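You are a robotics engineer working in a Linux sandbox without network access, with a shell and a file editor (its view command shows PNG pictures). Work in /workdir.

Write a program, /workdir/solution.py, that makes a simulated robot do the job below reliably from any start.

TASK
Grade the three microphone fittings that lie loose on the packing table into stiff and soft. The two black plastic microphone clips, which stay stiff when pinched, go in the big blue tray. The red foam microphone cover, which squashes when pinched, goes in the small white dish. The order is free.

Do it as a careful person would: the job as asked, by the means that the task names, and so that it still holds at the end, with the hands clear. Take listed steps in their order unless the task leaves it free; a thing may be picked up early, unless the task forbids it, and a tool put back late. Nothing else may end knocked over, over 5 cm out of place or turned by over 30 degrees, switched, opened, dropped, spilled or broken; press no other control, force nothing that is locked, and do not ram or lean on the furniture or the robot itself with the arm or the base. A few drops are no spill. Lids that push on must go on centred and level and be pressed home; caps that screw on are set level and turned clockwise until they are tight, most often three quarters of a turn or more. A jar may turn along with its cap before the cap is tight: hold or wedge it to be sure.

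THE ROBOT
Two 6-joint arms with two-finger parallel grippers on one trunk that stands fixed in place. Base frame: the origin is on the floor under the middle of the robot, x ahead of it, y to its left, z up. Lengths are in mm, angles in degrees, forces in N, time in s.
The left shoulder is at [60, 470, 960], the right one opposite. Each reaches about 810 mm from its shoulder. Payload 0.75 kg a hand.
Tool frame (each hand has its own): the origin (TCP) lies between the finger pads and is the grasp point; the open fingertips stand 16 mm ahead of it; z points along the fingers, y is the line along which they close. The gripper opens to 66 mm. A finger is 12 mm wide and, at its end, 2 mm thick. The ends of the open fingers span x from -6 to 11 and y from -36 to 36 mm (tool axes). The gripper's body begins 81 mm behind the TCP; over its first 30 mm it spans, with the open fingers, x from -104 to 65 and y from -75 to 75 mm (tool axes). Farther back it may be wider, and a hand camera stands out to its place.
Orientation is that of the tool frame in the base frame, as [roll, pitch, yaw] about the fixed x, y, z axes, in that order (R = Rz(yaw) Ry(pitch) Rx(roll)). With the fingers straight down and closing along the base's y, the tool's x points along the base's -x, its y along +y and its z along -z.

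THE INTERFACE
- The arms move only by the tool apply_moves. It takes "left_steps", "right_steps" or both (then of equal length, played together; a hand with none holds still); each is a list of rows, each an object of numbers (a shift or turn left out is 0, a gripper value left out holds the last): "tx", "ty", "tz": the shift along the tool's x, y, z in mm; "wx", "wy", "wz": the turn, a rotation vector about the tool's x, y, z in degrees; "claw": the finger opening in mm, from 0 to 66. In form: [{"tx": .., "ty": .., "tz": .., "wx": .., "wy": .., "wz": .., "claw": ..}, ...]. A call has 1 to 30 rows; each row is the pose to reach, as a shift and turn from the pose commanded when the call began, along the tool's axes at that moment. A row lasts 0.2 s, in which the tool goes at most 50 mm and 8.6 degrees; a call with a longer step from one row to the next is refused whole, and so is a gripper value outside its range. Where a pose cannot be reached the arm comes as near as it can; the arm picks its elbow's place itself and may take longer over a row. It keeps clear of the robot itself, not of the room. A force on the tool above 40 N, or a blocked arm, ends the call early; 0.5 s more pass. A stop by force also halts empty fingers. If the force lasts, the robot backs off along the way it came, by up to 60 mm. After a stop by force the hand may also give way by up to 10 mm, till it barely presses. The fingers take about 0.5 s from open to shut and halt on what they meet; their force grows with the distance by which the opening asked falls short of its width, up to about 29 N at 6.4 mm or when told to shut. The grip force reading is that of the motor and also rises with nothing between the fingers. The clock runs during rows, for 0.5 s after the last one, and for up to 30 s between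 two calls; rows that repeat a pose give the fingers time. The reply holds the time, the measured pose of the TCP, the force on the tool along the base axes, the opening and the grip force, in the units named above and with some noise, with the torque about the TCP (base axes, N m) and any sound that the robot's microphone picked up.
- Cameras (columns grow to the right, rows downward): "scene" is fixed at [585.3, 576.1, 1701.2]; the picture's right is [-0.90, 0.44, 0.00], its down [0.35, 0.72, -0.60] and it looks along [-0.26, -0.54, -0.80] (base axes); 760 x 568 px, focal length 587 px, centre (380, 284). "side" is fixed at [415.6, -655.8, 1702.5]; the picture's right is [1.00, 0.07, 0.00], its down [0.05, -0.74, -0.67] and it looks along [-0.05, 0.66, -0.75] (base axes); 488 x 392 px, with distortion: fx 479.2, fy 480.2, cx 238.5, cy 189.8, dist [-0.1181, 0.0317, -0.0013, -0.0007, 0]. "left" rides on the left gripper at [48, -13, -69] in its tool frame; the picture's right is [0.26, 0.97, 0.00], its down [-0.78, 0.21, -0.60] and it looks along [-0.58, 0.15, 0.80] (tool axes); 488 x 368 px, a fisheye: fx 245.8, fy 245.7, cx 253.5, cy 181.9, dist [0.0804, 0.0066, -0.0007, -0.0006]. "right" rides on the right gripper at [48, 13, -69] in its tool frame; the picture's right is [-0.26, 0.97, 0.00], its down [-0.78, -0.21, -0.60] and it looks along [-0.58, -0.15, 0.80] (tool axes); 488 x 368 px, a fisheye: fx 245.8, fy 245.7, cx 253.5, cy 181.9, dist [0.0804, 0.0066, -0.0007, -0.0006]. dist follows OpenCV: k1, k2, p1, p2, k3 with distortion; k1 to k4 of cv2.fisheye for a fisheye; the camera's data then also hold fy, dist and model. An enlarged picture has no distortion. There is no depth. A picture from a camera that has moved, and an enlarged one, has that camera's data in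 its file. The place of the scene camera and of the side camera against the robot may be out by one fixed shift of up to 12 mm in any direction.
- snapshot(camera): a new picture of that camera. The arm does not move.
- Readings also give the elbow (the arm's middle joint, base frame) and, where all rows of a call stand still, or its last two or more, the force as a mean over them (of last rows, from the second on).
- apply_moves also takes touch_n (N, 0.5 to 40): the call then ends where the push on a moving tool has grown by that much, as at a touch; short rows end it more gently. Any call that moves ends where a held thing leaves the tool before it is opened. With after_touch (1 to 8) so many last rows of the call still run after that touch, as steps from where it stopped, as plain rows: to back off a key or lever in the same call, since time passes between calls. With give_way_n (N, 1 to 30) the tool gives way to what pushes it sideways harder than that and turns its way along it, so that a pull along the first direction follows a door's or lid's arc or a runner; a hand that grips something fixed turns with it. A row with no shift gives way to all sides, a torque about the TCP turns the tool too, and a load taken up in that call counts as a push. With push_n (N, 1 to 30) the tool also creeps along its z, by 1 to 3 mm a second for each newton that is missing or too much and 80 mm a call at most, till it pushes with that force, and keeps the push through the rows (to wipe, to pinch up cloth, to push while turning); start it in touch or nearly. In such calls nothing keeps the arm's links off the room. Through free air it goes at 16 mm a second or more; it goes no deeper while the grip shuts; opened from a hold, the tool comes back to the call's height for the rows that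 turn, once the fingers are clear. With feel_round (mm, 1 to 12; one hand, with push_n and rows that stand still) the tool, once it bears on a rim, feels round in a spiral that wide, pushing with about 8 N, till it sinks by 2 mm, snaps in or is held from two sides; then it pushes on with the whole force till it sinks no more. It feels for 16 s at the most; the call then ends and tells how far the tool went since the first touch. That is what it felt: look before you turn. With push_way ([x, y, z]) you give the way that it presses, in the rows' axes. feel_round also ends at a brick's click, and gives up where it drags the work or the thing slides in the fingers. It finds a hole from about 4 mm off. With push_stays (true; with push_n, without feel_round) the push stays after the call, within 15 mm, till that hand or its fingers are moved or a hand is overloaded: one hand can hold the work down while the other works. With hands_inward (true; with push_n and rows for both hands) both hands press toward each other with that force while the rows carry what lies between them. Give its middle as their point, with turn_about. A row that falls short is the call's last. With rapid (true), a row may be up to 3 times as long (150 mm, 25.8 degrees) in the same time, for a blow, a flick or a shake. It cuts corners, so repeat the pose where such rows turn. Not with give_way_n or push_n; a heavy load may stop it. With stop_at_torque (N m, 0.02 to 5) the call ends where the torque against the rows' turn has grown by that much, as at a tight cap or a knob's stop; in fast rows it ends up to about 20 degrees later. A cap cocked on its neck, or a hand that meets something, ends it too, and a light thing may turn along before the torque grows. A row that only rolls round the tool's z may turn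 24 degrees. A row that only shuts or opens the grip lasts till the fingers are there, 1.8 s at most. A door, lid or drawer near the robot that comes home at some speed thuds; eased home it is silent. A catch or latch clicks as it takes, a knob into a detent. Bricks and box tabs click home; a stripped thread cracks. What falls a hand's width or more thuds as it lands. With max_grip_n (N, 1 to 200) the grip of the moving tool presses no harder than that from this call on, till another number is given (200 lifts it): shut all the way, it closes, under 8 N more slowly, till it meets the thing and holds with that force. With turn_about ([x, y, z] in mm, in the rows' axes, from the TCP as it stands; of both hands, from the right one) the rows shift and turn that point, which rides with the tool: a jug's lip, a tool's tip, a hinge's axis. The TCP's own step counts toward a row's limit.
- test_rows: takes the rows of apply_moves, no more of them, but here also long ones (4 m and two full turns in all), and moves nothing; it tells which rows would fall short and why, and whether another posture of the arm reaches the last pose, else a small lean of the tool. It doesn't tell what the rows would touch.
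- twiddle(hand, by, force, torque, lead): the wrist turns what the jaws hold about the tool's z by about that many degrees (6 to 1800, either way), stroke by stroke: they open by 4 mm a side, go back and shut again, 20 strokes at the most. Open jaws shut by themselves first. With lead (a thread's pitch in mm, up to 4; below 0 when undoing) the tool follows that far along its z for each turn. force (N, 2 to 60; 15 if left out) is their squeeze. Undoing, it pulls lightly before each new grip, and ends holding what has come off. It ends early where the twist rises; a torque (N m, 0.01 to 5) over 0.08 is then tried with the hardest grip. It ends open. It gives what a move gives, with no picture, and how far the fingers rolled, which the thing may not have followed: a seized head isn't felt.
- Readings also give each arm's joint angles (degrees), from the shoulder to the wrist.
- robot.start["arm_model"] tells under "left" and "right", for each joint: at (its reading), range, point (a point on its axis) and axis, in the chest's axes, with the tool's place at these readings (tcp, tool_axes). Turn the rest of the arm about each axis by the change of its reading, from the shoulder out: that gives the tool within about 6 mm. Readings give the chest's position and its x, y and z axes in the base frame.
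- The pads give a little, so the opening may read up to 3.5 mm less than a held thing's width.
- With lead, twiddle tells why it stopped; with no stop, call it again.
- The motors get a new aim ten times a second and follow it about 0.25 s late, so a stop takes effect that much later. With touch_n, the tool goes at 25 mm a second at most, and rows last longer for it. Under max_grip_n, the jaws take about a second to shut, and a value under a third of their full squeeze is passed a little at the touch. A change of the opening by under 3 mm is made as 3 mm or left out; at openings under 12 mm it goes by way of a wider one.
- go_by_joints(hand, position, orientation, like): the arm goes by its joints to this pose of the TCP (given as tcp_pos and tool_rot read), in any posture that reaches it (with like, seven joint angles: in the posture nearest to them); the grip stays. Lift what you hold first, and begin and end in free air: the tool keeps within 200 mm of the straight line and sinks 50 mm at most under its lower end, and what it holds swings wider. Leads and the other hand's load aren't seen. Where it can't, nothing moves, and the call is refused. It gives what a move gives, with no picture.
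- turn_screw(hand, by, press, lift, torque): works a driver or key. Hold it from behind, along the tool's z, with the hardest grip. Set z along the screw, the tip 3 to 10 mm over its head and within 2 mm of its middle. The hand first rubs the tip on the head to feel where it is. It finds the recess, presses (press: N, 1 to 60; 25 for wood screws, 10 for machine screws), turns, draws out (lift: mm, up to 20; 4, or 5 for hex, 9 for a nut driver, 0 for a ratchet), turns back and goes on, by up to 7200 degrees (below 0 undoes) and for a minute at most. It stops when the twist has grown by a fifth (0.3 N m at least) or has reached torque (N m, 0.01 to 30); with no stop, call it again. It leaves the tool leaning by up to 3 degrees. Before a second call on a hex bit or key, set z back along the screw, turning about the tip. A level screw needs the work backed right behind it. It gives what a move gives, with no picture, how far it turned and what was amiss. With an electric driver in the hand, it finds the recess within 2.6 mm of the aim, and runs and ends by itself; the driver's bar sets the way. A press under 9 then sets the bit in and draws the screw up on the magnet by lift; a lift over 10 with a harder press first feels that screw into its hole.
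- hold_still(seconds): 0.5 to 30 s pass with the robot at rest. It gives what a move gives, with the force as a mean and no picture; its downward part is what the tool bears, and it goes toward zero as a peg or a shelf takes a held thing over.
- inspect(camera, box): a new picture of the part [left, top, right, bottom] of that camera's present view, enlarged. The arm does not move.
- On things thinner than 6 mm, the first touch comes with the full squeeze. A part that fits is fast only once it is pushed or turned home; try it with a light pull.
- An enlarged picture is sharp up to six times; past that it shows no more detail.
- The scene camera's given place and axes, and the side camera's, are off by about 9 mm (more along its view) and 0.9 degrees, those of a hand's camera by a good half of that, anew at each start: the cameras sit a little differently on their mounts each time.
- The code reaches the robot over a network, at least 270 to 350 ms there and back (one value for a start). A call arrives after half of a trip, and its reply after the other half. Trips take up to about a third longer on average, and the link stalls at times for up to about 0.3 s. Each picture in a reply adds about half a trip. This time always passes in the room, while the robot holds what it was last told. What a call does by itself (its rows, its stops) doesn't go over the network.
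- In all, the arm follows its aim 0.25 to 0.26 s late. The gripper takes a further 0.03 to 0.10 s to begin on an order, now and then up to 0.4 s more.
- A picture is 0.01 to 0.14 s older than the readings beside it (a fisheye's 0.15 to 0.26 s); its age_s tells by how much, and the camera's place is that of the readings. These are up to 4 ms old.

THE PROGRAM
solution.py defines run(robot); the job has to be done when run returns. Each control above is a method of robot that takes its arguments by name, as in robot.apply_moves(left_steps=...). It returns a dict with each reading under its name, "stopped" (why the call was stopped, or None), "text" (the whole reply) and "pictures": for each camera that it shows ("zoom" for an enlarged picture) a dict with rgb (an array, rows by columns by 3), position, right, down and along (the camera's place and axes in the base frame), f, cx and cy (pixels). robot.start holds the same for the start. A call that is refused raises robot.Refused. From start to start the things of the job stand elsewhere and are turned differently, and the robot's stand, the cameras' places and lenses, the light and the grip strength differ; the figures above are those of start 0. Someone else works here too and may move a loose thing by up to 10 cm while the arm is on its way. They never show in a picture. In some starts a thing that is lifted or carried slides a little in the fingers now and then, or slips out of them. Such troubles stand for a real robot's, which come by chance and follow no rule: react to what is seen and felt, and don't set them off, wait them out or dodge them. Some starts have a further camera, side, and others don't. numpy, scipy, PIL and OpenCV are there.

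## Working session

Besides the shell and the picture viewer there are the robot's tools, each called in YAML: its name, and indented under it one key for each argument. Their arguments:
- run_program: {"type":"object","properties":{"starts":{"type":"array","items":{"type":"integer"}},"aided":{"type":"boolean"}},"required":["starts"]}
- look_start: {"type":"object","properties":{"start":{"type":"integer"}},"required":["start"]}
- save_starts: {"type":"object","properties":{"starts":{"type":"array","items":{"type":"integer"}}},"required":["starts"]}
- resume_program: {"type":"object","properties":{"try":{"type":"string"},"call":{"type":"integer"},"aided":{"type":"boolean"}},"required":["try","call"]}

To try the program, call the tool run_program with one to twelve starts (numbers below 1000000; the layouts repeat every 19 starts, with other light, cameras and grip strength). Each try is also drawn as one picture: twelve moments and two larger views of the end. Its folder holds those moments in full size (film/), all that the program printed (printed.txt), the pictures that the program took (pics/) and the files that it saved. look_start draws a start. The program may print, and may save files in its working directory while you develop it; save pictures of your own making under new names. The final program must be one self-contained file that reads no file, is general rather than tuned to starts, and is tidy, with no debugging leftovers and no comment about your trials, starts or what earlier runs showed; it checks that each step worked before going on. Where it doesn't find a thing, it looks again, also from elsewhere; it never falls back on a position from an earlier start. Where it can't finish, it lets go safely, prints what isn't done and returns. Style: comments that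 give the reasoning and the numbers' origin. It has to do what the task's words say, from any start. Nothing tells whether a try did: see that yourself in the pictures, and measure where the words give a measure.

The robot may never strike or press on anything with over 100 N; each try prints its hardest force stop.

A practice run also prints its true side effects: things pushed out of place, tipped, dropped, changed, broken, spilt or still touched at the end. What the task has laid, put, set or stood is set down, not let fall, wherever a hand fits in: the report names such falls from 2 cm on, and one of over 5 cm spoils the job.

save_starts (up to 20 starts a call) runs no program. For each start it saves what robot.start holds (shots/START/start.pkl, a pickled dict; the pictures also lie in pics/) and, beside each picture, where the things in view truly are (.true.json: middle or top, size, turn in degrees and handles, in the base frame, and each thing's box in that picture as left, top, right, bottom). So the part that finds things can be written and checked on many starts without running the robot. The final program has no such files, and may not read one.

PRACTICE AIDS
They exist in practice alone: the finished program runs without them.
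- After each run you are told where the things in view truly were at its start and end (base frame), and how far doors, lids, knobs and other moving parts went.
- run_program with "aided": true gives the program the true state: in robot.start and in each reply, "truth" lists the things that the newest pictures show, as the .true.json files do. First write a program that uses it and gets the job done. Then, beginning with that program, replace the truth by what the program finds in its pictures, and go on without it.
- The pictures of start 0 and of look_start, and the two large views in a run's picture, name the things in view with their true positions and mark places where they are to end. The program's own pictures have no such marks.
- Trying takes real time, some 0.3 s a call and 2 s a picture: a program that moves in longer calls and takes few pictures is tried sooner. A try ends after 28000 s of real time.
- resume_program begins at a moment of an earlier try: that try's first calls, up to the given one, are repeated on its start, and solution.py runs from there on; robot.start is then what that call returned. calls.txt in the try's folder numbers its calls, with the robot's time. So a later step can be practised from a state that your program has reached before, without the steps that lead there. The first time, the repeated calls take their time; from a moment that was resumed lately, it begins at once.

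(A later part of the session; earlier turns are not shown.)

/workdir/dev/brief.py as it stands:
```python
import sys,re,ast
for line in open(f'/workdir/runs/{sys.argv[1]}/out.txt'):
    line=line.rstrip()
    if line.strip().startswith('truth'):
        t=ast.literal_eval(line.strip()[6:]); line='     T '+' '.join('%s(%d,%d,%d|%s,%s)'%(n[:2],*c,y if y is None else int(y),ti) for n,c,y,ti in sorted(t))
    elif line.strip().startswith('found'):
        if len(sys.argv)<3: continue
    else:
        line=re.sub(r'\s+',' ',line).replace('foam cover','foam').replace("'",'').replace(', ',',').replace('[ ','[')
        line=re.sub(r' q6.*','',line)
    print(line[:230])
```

```bash
cd /workdir/dev; python3 brief.py 028_start30 v | head -150
```

```text
 glide 1 [280 -430 1130 0 0 0] D 998 miss [2.9 -0.3 -2.2] 0.7deg F 12 gap 66.0
== search call 1
 glide 2 [307 177 1127 0 0 0] D 532 miss [-1. 1.3 1.7] 0.6deg F 20 gap 66.0
 glide 3 [300 520 1130 0 0 0] D 444 miss [1.7 -0.8 -3.2] 0.6deg F 4 gap 66.0
 glide 6 [419 19 1077 -21 -16 -53] D 572 miss [-0.7 3.3 -0.7] 0.7deg F 25 gap 66.0
     found [(0, 581.2, 54.0, 3, 0.91, 1.0, 42)] clip
LOOK 0 call 7 err [6.1 4.3 -2.7] (543.3,-156.5,92,0.86,0.86) None [(clip,0,581.2,54.0,3,0.91)]
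     T fo(470,170,895|None,None) mi(442,98,878|-73,15) mi(574,46,878|3,15) ou(520,-160,885|90,0) pi(470,310,867|90,0)
 glide 8 [473 321 1092 1 4 -22] D 560 miss [1. -3.6 0.9] 0.5deg F 24 gap 66.0
     found [(0, 487.2, 178.1, 6, 0.75, 0.64, 30)] foam cover
     found [(0, 464.1, 102.1, -74, 0.83, 1.0, 38)] clip
LOOK 1 call 9 err [6.1 4.3 -2.7] (543.3,-156.5,92,0.86,0.12) (484.1,316.7,92,0.97) [(clip,0,581.2,54.0,3,0.91),(clip,0,464.1,102.1,-74,0.83)]
     T fo(470,170,895|None,None) mi(442,98,878|-73,15) mi(574,46,878|3,15) ou(520,-160,885|90,0) pi(470,310,867|90,0)
     found [(0, 473.1, 169.8, -2, 0.92, 1.0, 38)] foam cover
     found [(0, 576.6, 47.6, 2, 0.85, 1.0, 43), (0, 446.2, 99.2, -74, 0.68, 1.0, 41)] clip
     found [(0, 478.8, 139.5, -11, 0.93, 1.0, 49)] foam cover
     found [(0, 450.3, 70.2, -71, 0.92, 1.0, 47), (0, 580.5, 19.5, 1, 0.83, 1.0, 46)] clip
== pick call 9
 grasp [581 46 898 -44 -5 -86] roll -3 twist -47 room 12
 glide 10 [573 108 990 -44 -5 -86] D 569 miss [-0.2 3.5 -2.6] 1.2deg F 26 gap 66.0
 glide 11 [573 108 963 -44 -5 -86] D 562 miss [2.5 -1.4 6.2] 1.2deg F 8 gap 66.0
     found [(0, 583.8, 46.0, 6, 0.92, 1.0, 58)] clip
LOOK 2 call 12 err [-1.7 3.2 -1.9] (540.8,-161.0,93,0.87,0.75) (484.1,316.7,92,0.97) [(clip,0,464.1,102.1,-74,0.83),(clip,0,583.8,46.0,6,0.92)]
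     T fo(470,170,895|None,None) mi(442,98,878|-73,15) mi(574,46,878|3,15) ou(520,-160,885|90,0) pi(470,310,867|90,0)
 grasp [584 38 898 -43 -8 -83] roll -3 twist -43 room 12
 glide 13 [579 65 927 -44 -9 -83] D 569 miss [-1.4 -0.7 -4.8] 0.8deg F 27 gap 66.0
 call 14 ({claw: 50.0},{max_grip_n: 200}) gap 50.1 F 0.1 {}
     found [(0, 581.2, 47.9, 6, 0.9, 1.0, 62)] clip
LOOK 3 call 15 err [-4.6 3.2 -2. ] (538.2,-160.6,92,0.91,0.63) (484.1,316.7,92,0.97) [(clip,0,464.1,102.1,-74,0.83),(clip,0,581.2,47.9,6,0.9)]
     T fo(470,170,895|None,None) mi(442,98,878|-73,15) mi(574,46,878|3,15) ou(520,-160,885|90,0) pi(470,310,867|90,0)
 grasp [582 39 898 -43 -8 -83] roll -3 twist -44 room 12
 glide 16 [582 39 898 -43 -8 -83] D 583 miss [-0.8 0.3 -0.1] 0.3deg F 31 gap 50.1
 call 17 ({claw: 0.0},{max_grip_n: 200}) gap 33.1 F 25.2 {}
PRINT The clip,34 mm wide,pinches to 33 mm: stiff.
== bring_in call 17
== place call 17
 release [550 -72 912 -47 -21 -68] (clip,0,548.9,-66.7,23,0.0) tilt 8 room 8
PRINT INJECT drop clip
 glide 18 [581 39 979 -51 -14 -86] D 570 miss [-1.1 -1.4 -28.9] 2.3deg F 22 gap 32.8
 glide 19 [581 39 979 -51 -14 -86] D 570 miss [-0.7 -0.3 -2.8] 0.6deg F 15 gap 32.8
 glide 20 [565 -20 979 -52 -20 -77] D 572 miss [0.7 4.7 10.8] 1.0deg F 11 gap 32.9
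 call 21 ({claw: 66.0},{max_grip_n: 200}) gap 65.9 F 0.1 {}
 call 22 ({claw: 0.0},{max_grip_n: 200}) gap 0.0 F 19.6 {}
 empty gap 0.0
PRINT Trying again,as it fell.
== recover call 22
 call 23 ({claw: 0.0},{max_grip_n: 200}) gap 0.0 F 19.9 {}
 call 24 ({claw: 66.0},{max_grip_n: 200}) gap 65.7 F 0.1 {}
 glide 25 [566 -18 1027 -55 -23 -79] D 572 miss [0.4 -0.1 -20.6] 2.1deg F 9 gap 65.7
 glide 26 [566 -18 1027 -55 -23 -79] D 572 miss [0.3 -0.3 0.1] 0.1deg F 8 gap 65.7
 glide 27 [491 72 1052 -18 -19 -44] D 568 miss [-0.3 0.4 3.2] 0.8deg F 8 gap 65.7
     found [(1, 481.6, -11.0, -108, 0.8, 0.67, 32)] clip
LOOK 4 call 28 err [-2.3 2.8 -1.2] (529.6,-176.5,91,0.95,0.7) (484.1,316.7,92,0.97) [(clip,0,464.1,102.1,-74,0.83)]
     T fo(470,170,895|None,None) mi(442,98,878|-73,15) mi(477,-6,876|160,90) ou(518,-174,885|89,0) pi(470,310,867|90,0)
== pick call 28
 grasp [446 97 898 12 -42 16] roll 0 twist 60 room 12
 glide 29 [386 80 990 12 -42 16] D 499 miss [0.3 -2.2 20.2] 2.6deg F 9 gap 65.7
 glide 30 [386 80 990 12 -42 16] D 499 miss [-2.4 1.1 7.7] 0.8deg F 7 gap 65.7
 glide 31 [386 80 963 12 -42 16] D 490 miss [-1.4 0.5 0.1] 0.6deg F 6 gap 65.7
     found [(0, 466.0, 174.6, -6, 0.88, 0.82, 68)] foam cover
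     found [(0, 443.2, 102.2, -72, 0.7, 1.0, 56), (1, 478.1, -1.5, -109, 0.69, 0.88, 60)] clip
LOOK 5 call 32 err [6.7 3. -2.7] (523.3,-167.3,90,0.89,0.32) (484.1,316.7,92,0.97) [(clip,0,443.2,102.2,-72,0.7)]
     T fo(470,170,895|None,None) mi(442,98,878|-73,15) mi(477,-6,876|160,90) ou(518,-174,885|89,0) pi(470,310,867|90,0)
 grasp [426 97 899 12 -38 18] roll 0 twist 64 room 12
 glide 33 [371 78 968 12 -38 18] D 494 miss [1. 1.3 -6.4] 0.6deg F 17 gap 65.7
     found [(0, 441.3, 102.8, -71, 0.73, 1.0, 57), (1, 476.3, -0.8, -110, 0.62, 1.0, 60)] clip
LOOK 6 call 34 err [6.4 3.2 -1.7] (525.7,-167.7,91,0.87,0.26) (484.1,316.7,92,0.97) [(clip,0,441.3,102.8,-71,0.73)]
     T fo(470,170,895|None,None) mi(442,98,878|-73,15) mi(477,-6,876|160,90) ou(518,-174,885|89,0) pi(470,310,867|90,0)
 grasp [424 97 899 13 -38 19] roll 0 twist 64 room 12
 glide 35 [400 89 929 13 -38 19] D 485 miss [0. -2. 5.5] 0.8deg F 6 gap 65.7
 call 36 ({claw: 50.0},{max_grip_n: 200}) gap 49.7 F 0.1 {}
     found [(0, 441.2, 102.1, -71, 0.71, 1.0, 59), (1, 478.6, -1.6, -108, 0.65, 1.0, 64)] clip
LOOK 7 call 37 err [6.1 3.2 -1.7] (525.7,-167.7,91,0.87,0.2) (484.1,316.7,92,0.97) [(clip,0,441.2,102.1,-71,0.71)]
     T fo(470,170,895|None,None) mi(442,98,878|-73,15) mi(477,-6,876|160,90) ou(518,-174,885|89,0) pi(470,310,867|90,0)
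 grasp [424 96 899 13 -38 19] roll 0 twist 64 room 12
 glide 38 [424 96 899 13 -38 19] D 484 miss [0.2 -0.3 1.3] 0.4deg F 6 gap 49.7
 call 39 ({claw: 0.0},{max_grip_n: 200}) gap 33.0 F 24.7 {}
PRINT The clip,34 mm wide,pinches to 33 mm: stiff.
== bring_in call 39
== place call 39
 release [538 -78 906 -44 -19 -69] (clip,0,546.7,-97.4,-158,0.0) tilt 8 room 6
PRINT INJECT drop clip
 glide 40 [424 97 979 13 -38 18] D 506 miss [-0.9 1.7 -27.1] 2.8deg F 8 gap 33.0
 glide 41 [424 97 979 13 -38 18] D 506 miss [-0.3 -0.3 0.2] 0.1deg F 9 gap 33.0
 glide 42 [477 16 979 -13 -29 -22] D 547 miss [-1.8 1.9 26.2] 2.1deg F 18 gap 32.9
 glide 43 [477 16 979 -13 -29 -22] D 547 miss [0.9 -2.9 4.8] 1.1deg F 6 gap 32.9
 call 44 ({claw: 66.0},{max_grip_n: 200}) gap 65.9 F 0.2 {}
 call 45 ({claw: 0.0},{max_grip_n: 200}) gap 0.0 F 20.0 {}
 empty gap 0.0
PRINT Trying again,as it fell.
== recover call 45
 call 46 ({claw: 0.0},{max_grip_n: 200}) gap 0.0 F 19.8 {}
 call 47 ({claw: 66.0},{max_grip_n: 200}) gap 65.8 F 0.0 {}
 glide 48 [478 14 1011 -14 -29 -22] D 559 miss [-0.2 1. -8. ] 0.7deg F 20 gap 65.8
 glide 49 [432 82 1070 -12 -11 -48] D 562 miss [1.9 -2.5 -17.6] 1.6deg F 8 gap 65.8
     found [(0, 468.9, 171.6, 2, 0.87, 0.71, 26)] foam cover
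     found [(1, 481.2, -8.3, -118, 0.93, 1.0, 35), (1, 565.7, 50.2, 170, 0.89, 1.0, 41)] clip
LOOK 8 call 50 err [4.6 3.6 -2.2] (539.8,-175.0,90,0.88,0.67) (484.1,316.7,92,0.97) [(foam,0,468.9,171.6,2,0.87),(clip,1,481.2,-8.3,-118,0.93),(clip,1,565.7,50.2,170,0.89)]
     T fo(470,170,895|None,None) mi(472,-7,876|150,90) mi(558,46,876|-102,90) ou(518,-174,885|89,0) pi(470,310,867|90,0)
 glide 51 [503 323 993 2 6 -20] D 541 miss [-0.5 -2. 18.2] 2.7deg F 22 gap 65.8
 glide 52 [503 323 993 2 6 -20] D 541 miss [1.9 2.8 4.9] 0.5deg F 5 gap 65.8
     found [(0, 484.1, 171.8, 2, 0.87, 0.71, 42)] foam cover
LOOK 9 call 53 err [4.6 3.6 -2.2] (539.8,-175.0,90,0.88,0.0) (479.0,310.1,93,0.94) [(clip,1,481.2,-8.3,-118,0.93),(clip,1,565.7,50.2,170,0.89),(foam,0,484.1,171.8,2,0.87)]
     T fo(470,170,895|None,None) mi(472,-7,876|150,90) mi(558,46,876|-102,90) pi(470,310,867|90,0)
== pick call 53
 grasp [486 171 926 0 0 -20] roll 0 twist 15 room 12
 glide 54 [505 326 1016 2 5 -20] D 551 miss [-1.2 0.3 -6.5] 0.5deg F 21 gap 65.8
 glide 55 [486 171 1016 -1 -2 -20] D 571 miss [-0.5 1.4 1. ] 0.6deg F 26 gap 65.8
     found [(0, 474.6, 169.2, 1, 0.97, 1.0, 12)] foam cover
     found [(1, 486.2, -8.0, -119, 0.86, 0.98, 43)] clip
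LOOK 10 call 56 err [-0.4 3.5 -2.2] (539.8,-175.0,90,0.88,0.15) (479.0,310.1,93,0.94) [(clip,1,565.7,50.2,170,0.89),(foam,0,474.6,169.2,1,0.97),(clip,1,486.2,-8.0,-119,0.86)]
     T fo(470,170,895|None,None) mi(472,-7,876|150,90) mi(558,46,876|-102,90) ou(518,-174,885|89,0) pi(470,310,867|90,0)
 grasp [477 168 926 0 0 -21] roll 0 twist 15 room 12
 glide 57 [477 168 966 0 0 -21] D 553 miss [1.8 -1.4 1. ] 0.4deg F 9 gap 65.8
     found [(0, 472.5, 168.6, -1, 0.98, 1.0, 17)] foam cover
     found [(1, 485.2, -9.4, -119, 0.64, 0.67, 50)] clip
LOOK 11 call 58 err [-0.8 3.5 -2.2] (539.8,-175.0,90,0.88,0.08) (479.0,310.1,93,0.94) [(clip,1,565.7,50.2,170,0.89),(clip,1,486.2,-8.0,-119,0.86),(foam,0,472.5,168.6,-1,0.98)]
     T fo(470,170,895|None,None) mi(472,-7,876|150,90) mi(558,46,876|-102,90) ou(518,-174,885|89,0) pi(470,310,867|90,0)
 grasp [475 168 926 0 0 -21] roll 0 twist 15 room 12
 glide 59 [475 168 926 0 0 -21] D 539 miss [0.7 0.8 -0.7] 0.5deg F 9 gap 65.8
 call 60 ({claw: 0.0},{max_grip_n: 8.0}) gap 6.2 F 8.9 {}
PRINT The foam,60 mm wide,pinches to 6 mm: soft.
== bring_in call 60
== place call 60
 release [481 309 929 0 0 -21] (foam,0,479.0,310.1,-1,0.0) tilt 0 room 48
PRINT INJECT drop foam
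 glide 61 [474 168 953 0 0 -21] D 547 miss [-0.7 0.4 -10.4] 1.1deg F 12 gap 6.0
 glide 62 [474 168 953 0 0 -21] D 547 miss [-0.3 0.1 -7.6] 1.0deg F 9 gap 6.0
 glide 63 [475 193 953 0 0 -21] D 535 miss [0.6 -2. 2.1] 0.2deg F 26 gap 6.0
 call 64 ({claw: 66.0},{max_grip_n: 200}) gap 65.7 F 0.2 {}
 call 65 ({claw: 0.0},{max_grip_n: 8.0}) gap 0.0 F 20.0 {}
 empty gap 0.0
PRINT Trying again,as it fell.
== recover call 65
 call 66 ({claw: 0.0},{max_grip_n: 8.0}) gap 0.0 F 19.7 {}
 glide 67 [475 191 990 0 0 -21] D 549 miss [-1. 0.6 -6.3] 0.6deg F 9 gap 0.0
 call 68 ({claw: 66.0},{max_grip_n: 200}) gap 66.0 F 0.0 {}
 glide 69 [475 192 1017 0 0 -21] D 561 miss [-0.4 0.2 1. ] 0.3deg F 8 gap 66.0
 glide 70 [459 217 1083 -1 -2 -34] D 567 miss [-0.5 -0.3 -3.1] 0.4deg F 7 gap 66.0
     found [(0, 468.2, 199.8, -2, 0.98, 1.0, 15)] foam cover
     found [(1, 575.6, 47.9, 168, 0.7, 0.81, 43)] clip
LOOK 12 call 71 err [-0.8 3.5 -2.2] (539.8,-175.0,90,0.88,0.27) (479.0,310.1,93,0.94) [(clip,1,565.7,50.2,170,0.89),(clip,1,486.2,-8.0,-119,0.86),(foam,0,468.2,199.8,-2,0.98)]
     T fo(460,198,895|None,None) mi(472,-7,876|150,90) mi(558,46,876|-102,90) ou(518,-174,885|89,0) pi(470,310,867|90,0)
 glide 72 [498 316 993 2 6 -21] D 541 miss [-0.1 -0.7 24.7] 2.8deg F 8 gap 66.0
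 glide 73 [498 316 993 2 6 -21] D 541 miss [1.1 2. 0.4] 0.3deg F 7 gap 66.0
     found [(0, 472.5, 199.6, 2, 0.87, 0.76, 36)] foam cover
LOOK 13 call 74 err [2. 3.5 -2.1] (539.8,-175.0,90,0.88,0.0) (477.7,311.8,92,0.59) [(clip,1,565.7,50.2,170,0.89),(clip,1,486.2,-8.0,-119,0.86),(foam,0,472.5,199.6,2,0.87)]
     T fo(460,198,895|None,None) mi(472,-7,876|150,90) mi(558,46,876|-102,90) pi(470,310,867|90,0)
== pick call 74
 grasp [475 198 926 0 0 -33] roll 0 twist 0 room 12Traceback (most recent call last):
  File "/workdir/dev/brief.py", line 11, in <module>
    print(line[:230])
    ~~~~~^^^^^^^^^^^^
BrokenPipeError: [Errno 32] Broken pipe
```

```bash
cd /workdir/dev; cat p5_job.py
```

```text
# ---------------------------------------------------------------- the job

WANTED = ((FOAM, 1), (CLIP, 2))     # the tall cover goes first, which clears the way for the clips
PARKED = Pose(np.array([280.0, -430.0, 1130.0]), DOWNWARD)      # right hand, in front of its shoulder
ASIDE = Pose(np.array([300.0, 520.0, 1130.0]), DOWNWARD)        # left hand, out of the fixed cameras' way
TRAVEL_HEIGHT = TABLE + 130         # 70 for the cover, 17 for the fingertips, and 30 that the arm may sag
OVERVIEW, CLOSE_VIEW = 300.0, 200.0     # from the camera; the whole tray or the whole dish just fits the picture
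FAR_LOOK, NEAR_LOOK = 90.0, 40.0    # back from a grasp; at the nearer the fingertips are just over the thing
MOVED_BY = 130.0                    # someone may move a thing by 10 cm
FOAM_GRIP = 8.0                     # flattens the cover to 6..12 mm, which the gap still tells from nothing
LOOSE_GRIP = 3.0                    # bears a fitting's weight, but lets it turn between the pads
EMPTY = 2.5                         # shut on nothing, the gap reads under 1 mm
ROUNDS, SEARCHES = 24, 4            # without mishaps the job takes 5 rounds, one of them a search


class Job:
    def __init__(self, robot):
        self.robot, self.arm = robot, Arm(robot, "left")
        self.mount, self.open_hand_pictures = None, [robot.start["pictures"]["left"]]
        self.tray = self.dish = None
        self.fittings = []          # those on the table or in their homes, as last seen by the hand
        self.grasp = None           # while something is held
        self.settled = []           # the fittings as the hand has set them down
        self.fell = False           # whether one has slipped out of the fingers
        self.setbacks = 0           # mishaps since one was last set down in its home

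    # ---- what is known

    def known(self, kind):
        return [thing for thing in self.fittings if thing.kind is kind]

    def home_of(self, kind):
        return self.tray if kind is CLIP else self.dish

    def is_home(self, thing):
        """Its middle is so far inside the walls that it cannot be lying on one: by about its smallest half width."""
        home = self.home_of(thing.kind)
        return home is not None and home.inside_by(thing.middle) > (10 if thing.kind is CLIP else 30)

    def count_home(self, kind):
        return sum(map(self.is_home, self.known(kind)))

    def has_fallen(self, thing):
        return self.fell and all(thing.apart(other) > 25 for other in self.settled)

    def loose(self):
        """The fittings to be taken in hand. One that has fallen into its home is yet to be set down properly."""
        return [thing for kind, _ in WANTED if self.home_of(kind)
                for thing in self.known(kind) if not self.is_home(thing) or self.has_fallen(thing)]

    def all_found(self):
        return all(self.home_of(kind) and len(self.known(kind)) == count for kind, count in WANTED)

    def others(self, *but):
        return [thing for thing in (self.tray, self.dish, *self.fittings) if thing and thing not in but]

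    # ---- looking

    def picture(self, camera):
        return self.robot.snapshot(camera=camera)["pictures"][camera]

    def hand_view(self):
        picture = self.picture("left")
        if self.mount is None:
            self.open_hand_pictures.append(picture)
            self.mount = calibrate_mount(self.open_hand_pictures)
            if self.mount is None:
                raise Mishap("the fingers were not made out in the hand's picture")
        view = HandView(picture, self.mount)
        view.hide(finger_parts(self.arm.gap()), 3)
        if self.grasp:
            view.hide([self.grasp.load], 15)            # with room for it to have slid
        view.in_base_frame(self.arm.error)
        return view

    def look(self, expected=()):
        """Update all that the hand's camera shows well from here, and return the fittings among it.

        Things that are expected here are looked for where they were, and forgotten unless they are seen again.
        """
        view = self.hand_view()
        self.fittings = [thing for thing in self.fittings if thing not in expected]
        self.update_tray(view, self.tray in expected)
        self.update_dish(view, self.dish in expected)
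        return [thing for kind, count in WANTED
                for thing in self.update_fittings(view, kind, count, [old for old in expected if old.kind is kind])]

    def update_tray(self, view, expected):
        """The hand's error changes with the arm's posture, so the tray is measured anew only from close by."""
        old = self.tray
        if old and not expected and (view.shows(old) < 0.15 or old.inside_by(view.reading.tcp) < -130):
            return
        for guess in filter(None, (old, find_tray(view, old))):
            tray, error = measure(view, guess, self.arm.error, DOUBT_BY_TRAY)
            if tray.score > 0.75 and view.shows(tray) > (0.15 if old else 0.5):     # a misfit misses a whole side
                if old:             # what lies in it goes with it
                    shift = (tray.middle - old.middle)[:2]
                    self.fittings = [thing.moved(*shift) if old.inside_by(thing.middle) > 0 else thing
                                     for thing in self.fittings]
                self.tray, self.arm.error = tray, error
                view.in_base_frame(error)
                return
        view.in_base_frame(self.arm.error)
        if expected:
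            self.tray = None

    def update_dish(self, view, expected):
        """From above the dish is measured by its mouth. From the side the foot of its wall passes for the rim, up
        to 2 cm off, so such a view is taken only if there is nothing better or it tells of a move."""
        old = self.dish
        bound_for_it = self.grasp and self.grasp.thing.kind is FOAM     # the cover then hides a side of it
        if old and not expected and not bound_for_it and view.shows(old) < 0.4:
            return
        if old and view.slant(old) < 25:
            for shift in product((0, -25, 25), repeat=2):       # a fit draws in the outline from about 15 mm
                dish, _ = measure(view, old.moved(*shift), self.arm.error, DOUBT_BY_FITTING)
                if dish.score > 0.92 and view.shows(dish) > 0.25:       # with a side misplaced it scores less
                    self.dish = dish
                    return
        dish = find_dish(view, old, 0.15 if bound_for_it else 0)
        least_score, least_share = (0.2, 0.2) if bound_for_it else (0.35, 0.5)
        if dish and dish.score > least_score and view.shows(dish) > least_share and view.slant(dish) < 45:
            if old is None or expected or dish.apart(old) > 35 or view.slant(dish) < 15:
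                self.dish = dish
        elif expected:
            self.dish = None

    def update_fittings(self, view, kind, count, expected):
        def credible(thing):        # in plain view a fitting scores over 0.62; less will do where one is expected
            return (thing.score > 0.62 and view.shows(thing) > 0.7 and view.slant(thing) < 55
                    and (within_reach(thing.middle) or self.is_home(thing))
                    or any(old.apart(thing) < 25 for old in expected))

        before = self.known(kind)
        seen = list(filter(credible, find_fittings(view, kind, self.arm.error, expected + before)))[:count]
        for thing in seen:
            old = min(before, key=thing.apart, default=None)
            if old and (thing.apart(old) < 35 or len(self.known(kind)) == count):
                before.remove(old)
                if thing.apart(old) < 35 and norm(thing.middle - view.eye) > 1.2 * OVERVIEW:
                    continue        # from so far off it is placed no better than before
                self.fittings.remove(old)
            self.fittings.append(thing)
        nearest = min(seen, key=lambda thing: norm(thing.middle - view.eye), default=None)
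        if nearest and norm(nearest.middle - view.eye) < 1.1 * CLOSE_VIEW:      # its size then tells the height
            self.arm.error = measure(view, nearest, self.arm.error, DOUBT_BY_FITTING)[1]
            view.in_base_frame(self.arm.error)
        return seen

    def look_over(self, point, expected=(), distance=OVERVIEW):
        self.travel(vantage(self.arm, point, distance), distance / 12)
        self.look(expected)

    def search(self, thorough):
        """Get hints from the fixed cameras and follow them up with the hand; if thorough, go over the whole table."""
        self.travel(ASIDE, 20)
        views = [View(self.picture(name)) for name in ("scene", "side") if name in self.robot.start["pictures"]]
        self.fittings = []
        for self.tray in filter(None, [self.tray, *best_first(find_tray(view) for view in views)]):
            self.look_over(near_part(self.tray), [self.tray])
            if self.tray:
                break
        for self.dish in filter(None, [self.dish, *best_first(find_dish(view) for view in views)]):
            self.look_over(self.dish.middle, [self.dish])
            if self.dish:
                break
        hints = distinct([thing for view in views for kind, _ in WANTED for thing in find_fittings(view, kind)],
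                         lambda a, b: a.apart(b) < 50)
        spots = [hint.middle for hint in hints if all(hint.apart(thing) > 50 for thing in self.fittings)]
        if thorough:                # each look covers about 20 cm of the table
            spots += list(box((370, 540), (420, 240, 60, -100), [TABLE]))
        for spot in spots:
            if not self.all_found() and within_reach(spot):
                self.look_over(spot)

    def check_home(self, kind):
        """Look into the tray or dish, and forget what was thought to be in it but is not seen there."""
        home = self.home_of(kind)
        expected = [thing for thing in self.fittings if home.inside_by(thing.middle) > 0]
        self.look_over(np.mean([thing.middle for thing in expected] or [near_part(home)], axis=0), expected)

    # ---- moving

    def travel(self, goal, within):
        """Go to a pose; unless it is close by, over everything on the table."""
        here = self.arm.pose()
        if norm(goal.tcp - here.tcp) > 75 or angle_between(goal.axes, here.axes) > 20:
            self.arm.rise(max(TRAVEL_HEIGHT, min(goal.tcp[2], here.tcp[2] + 30)), BRISK, 15)
            if goal.tcp[2] < TRAVEL_HEIGHT - 15:
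                self.arm.go(self.arm.in_reach(raised(goal, TRAVEL_HEIGHT)), BRISK, 15)
        self.arm.go(self.arm.in_reach(goal), BRISK, within)

    def approach(self, thing):
        """Close in on a thing, looking on the way, until it lies still right ahead of the fingers."""
        standoff = FAR_LOOK
        grasp = self.choose_grasp(thing)
        for _ in range(7):
            self.travel(backed(grasp.pose, standoff), 10)
            if standoff == NEAR_LOOK and abs(self.arm.gap() - grasp.gap) > 3:
                self.arm.open(grasp.gap)
            seen = [new for new in self.look([thing])
                    if new in self.known(thing.kind) and (new.apart(thing) < 35 or not self.is_home(new))]
            new = min(seen, key=thing.apart, default=None)
            if new is None or new.apart(thing) > MOVED_BY:
                raise Mishap(f"the {thing.kind.name} is no longer where it was")
            thing, planned, grasp = new, grasp.pose, self.choose_grasp(new)
            change = difference(grasp.pose, planned)
            if change < 8 and standoff == NEAR_LOOK:
                return grasp
            standoff = NEAR_LOOK if change < 20 else FAR_LOOK
        raise Mishap(f"the {thing.kind.name} does not lie still")

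    def choose_grasp(self, thing):
        """The tool leans as it will have to at the thing's home; after setbacks less, for another view and grip."""
        spot = near_part(self.home_of(thing.kind))
        lean = self.arm.lean_needed(Pose(spot, upright(spot))) * (1, 1, 1, 0.5, 0)[self.setbacks % 5]
        grasp = plan_grasp(self.arm, thing, self.others(thing), lean)
        if grasp is None:
            self.fittings.remove(thing)     # it may have been misjudged, so it is looked for anew
            raise Mishap(f"the fingers cannot get at the {thing.kind.name}")
        return grasp

    def pick(self, thing):
        grasp = self.approach(thing)
        self.arm.go(grasp.pose, SLOW, 5, tries=4)       # the joints stick and slip by about 5 mm
        miss = self.arm.pose().tcp - grasp.pose.tcp
        if miss[2] > 7 or norm(miss[:2]) > 7:
            raise Mishap(f"the fingers did not get round the {thing.kind.name}")
        try:
            self.pinch(grasp)
        except Mishap:
            self.arm.open(grasp.gap)
            raise
        self.fittings.remove(grasp.thing)
        self.grasp = grasp

    def pinch(self, grasp):
        """Shut the fingers, which also grades the thing: a clip keeps its width, the cover loses over a third."""
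        kind, width = grasp.thing.kind, grasp.thing.rest.width
        self.arm.shut(grip_for(kind))
        gap = self.arm.gap()
        if not (abs(gap - width) < 8 if kind is CLIP else EMPTY < gap < width * 2 / 3):
            raise Mishap(f"the pinch on the {kind.name} ended at {gap:.0f} mm")
        print(f"The {kind.name}, {width} mm wide, pinches to {gap:.0f} mm: {'stiff' if kind is CLIP else 'soft'}.")

    def holds(self):
        if self.arm.gap() < EMPTY:
            self.grasp, self.fell = None, True
        return self.grasp is not None

    def check_hold(self):
        if not self.holds():
            raise Mishap("the fitting is no longer in the fingers")

    def bring_in(self):
        """A thing nearer to the robot than its home may be at the table's edge. It is not held high over the floor."""
        depth = near_part(self.home_of(self.grasp.thing.kind))[0]
        for pose in plan_way_in(self.arm, self.grasp, depth, self.others()):
            self.arm.rise(pose.tcp[2], CARRYING, 8)
            self.arm.go(pose, CARRYING, 15, tries=2)

    def choose_release(self):
        kind = self.grasp.thing.kind
        home = self.home_of(kind)
        release = plan_release(self.arm, self.grasp, home, self.others(home))
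        if release and kind is CLIP and not self.count_home(CLIP):
            # The easiest place is left for the second clip, so that the gripper need not reach over the first.
            release = plan_release(self.arm, self.grasp, home, self.others(home) + [release.thing]) or release
        if release is None:
            self.put_back()
            raise Mishap(f"the hand cannot reach into the {home.kind.name}")
        return release

    def carry(self, goal):
        """Bring the load over a pose, just high enough to clear all near its way even if it swivels in the pads."""
        way = np.linspace(self.arm.pose().tcp, goal.tcp, 30) * [1, 1, 0]
        top = max([thing.points()[:, 2].max() for thing in self.others()
                   if thing.distance(way + thing.middle * UP).min() < 70], default=TABLE)
        height = top + 10 + PAD[2] + norm((self.grasp.load - PAD)[:, ::2]).max()
        self.arm.rise(height, CARRYING, 8)
        self.check_hold()
        self.arm.go(self.arm.in_reach(raised(goal, height)), CARRYING, 12)
        self.check_hold()

    def follow_home(self):
        """See whether the load's home is still there. If it does not show, look from higher up and from beside."""
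        kind = self.grasp.thing.kind
        home = self.home_of(kind)
        self.look()
        for aside in (0, -150, 150):        # the load hides the picture's middle
            if self.home_of(kind) is home:
                with suppress(ForceStop):   # drawing back from full stretch can read as that; the next look goes on
                    self.look_over(near_part(home) + [0, aside, 0])

    def place(self):
        """Carry the load to its home, follow that if it has been moved, set the load down and look at the result."""
        release = self.choose_release()
        self.carry(release.pose)
        for _ in range(3):
            self.follow_home()
            planned, release = release, self.choose_release()
            self.carry(release.pose)
            if difference(release.pose, planned.pose) < 20:
                break
        self.set_down(release)
        self.setbacks = 0
        self.check_home(release.thing.kind)

    def put_back(self):
        self.carry(self.grasp.pose)
        self.set_down(Release(self.grasp.pose, self.grasp.thing))

    def set_down(self, release):
        """Lower the load until it rests, let go and lift the fingers off it.

        The force reading is too rough to tell the touch, but the arm is soft (0.35 N a mm): the load is sent
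        4 mm into the floor, which presses it on gently.
        """
        tcp, axes = release.pose
        pressed = Pose(tcp - 4 * UP, axes)
        near = self.arm.go(self.arm.in_reach(Pose(tcp + 30 * UP, axes)), CARRYING, 12, tries=4)
        if near and not self.arm.go(pressed, SLOW, 8, tries=1):
            # It may have slid or swivelled and touch early. In a loose grip the floor rights it.
            self.arm.shut(LOOSE_GRIP)
            self.arm.go(pressed, SLOW, 8, tries=2)
        self.check_hold()
        if self.arm.pose().tcp[2] > tcp[2] + 15:
            raise Mishap(f"something is in the way of the {release.thing.kind.name}")
        grasp = self.grasp
        self.let_go()
        self.lift_off()
        if grasp.thing.kind is FOAM and self.cover_sticks():
            self.grasp = grasp
            raise Mishap("the foam cover sticks in the open fingers")
        self.fittings.append(release.thing)
        self.settled.append(release.thing)

    def cover_sticks(self):
        """The cover is as wide as the fingers open; if it tips as it springs back, it wedges between them."""
        view = HandView(self.picture("left"), self.mount)
        between = view.project(box((0, 10), (-20, 0, 20), (-8, 0)))
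        return np.median(sample(redness(view.rgb), between)) > 0.3

    def let_go(self):
        self.arm.open(self.grasp.release_gap)
        if self.arm.gap() < self.grasp.release_gap - LET_GO:
            raise Mishap("the fingers did not open")
        self.grasp = None

    def lift_off(self):
        self.arm.rise(min(self.arm.pose().tcp[2] + 60, TRAVEL_HEIGHT), CARRYING, 12)
        self.arm.open(FULL_GAP)

    # ---- the whole

    def recover(self):
        """After a mishap: feel whether the load is still there; if not, free the hand and look at the place."""
        if self.grasp:
            self.arm.shut(grip_for(self.grasp.thing.kind))
            if self.holds():
                return
        spot = np.r_[self.arm.pose().tcp[:2], TABLE]
        self.lift_off()
        self.look_over(spot)

    def work(self):
        searches, troubled = 0, False
        for _ in range(ROUNDS):
            try:
                if troubled:
                    self.recover()
                    troubled = False
                if self.grasp:
                    self.place()
                elif self.loose():
                    self.take_next()
                    self.place()
                elif self.all_found():
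                    self.check_home(FOAM)
                    if self.all_found() and not self.loose():
                        return
                elif searches < SEARCHES:
                    searches += 1
                    self.search(thorough=searches > 1)
                else:
                    return
            except Mishap as mishap:
                print(f"Trying again, as {mishap}.")
                self.setbacks, troubled = self.setbacks + 1, True

    def take_next(self):
        """Pick up the next loose fitting. Every fifth setback shifts the order, so that one cannot block the rest."""
        if self.loose()[0].kind is FOAM:
            # The cover will hide the small dish, so that is measured first, from nearly where the hand will be.
            self.look_over(self.dish.middle, distance=CLOSE_VIEW)
        loose = self.loose()
        if not loose:
            raise Mishap("no loose fitting is in sight")
        thing = loose[self.setbacks // 5 % len(loose)]
        if self.is_home(thing):     # it is in the right place after all, so one try has to do
            self.settled.append(thing)
        self.pick(thing)
        self.bring_in()

    def finish(self):
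        """Leave nothing in the hand, take it out of the way and tell how things stand."""
        if self.grasp:
            with suppress(Mishap):
                self.put_back()
        try:
            if self.grasp:          # not even that worked: down to the table's height or to what is under it
                here = self.arm.pose()
                self.arm.go(Pose(np.r_[here.tcp[:2], self.grasp.pose.tcp[2]], here.axes), SLOW, 8, tries=2)
                self.let_go()
            self.travel(ASIDE, 30)
        except Mishap as mishap:
            print(f"The hand is not drawn back, as {mishap}.")
        for (kind, count), home in zip(WANTED, (DISH, TRAY)):
            there = self.count_home(kind)
            print(f"{'Done' if there == count else 'Not done'}: {there} of {count} {kind.name}(s) in the {home.name}.")


def grip_for(kind):
    return FULL_SQUEEZE if kind is CLIP else FOAM_GRIP


def best_first(things):
    return sorted(filter(None, things), key=lambda thing: -thing.score)


def run(robot):
    try:
        Arm(robot, "right").go(PARKED, BRISK, 30)
    except Mishap as mishap:
        print(f"The right hand is not parked, as {mishap}.")
    job = Job(robot)
    job.work()
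    job.finish()
```

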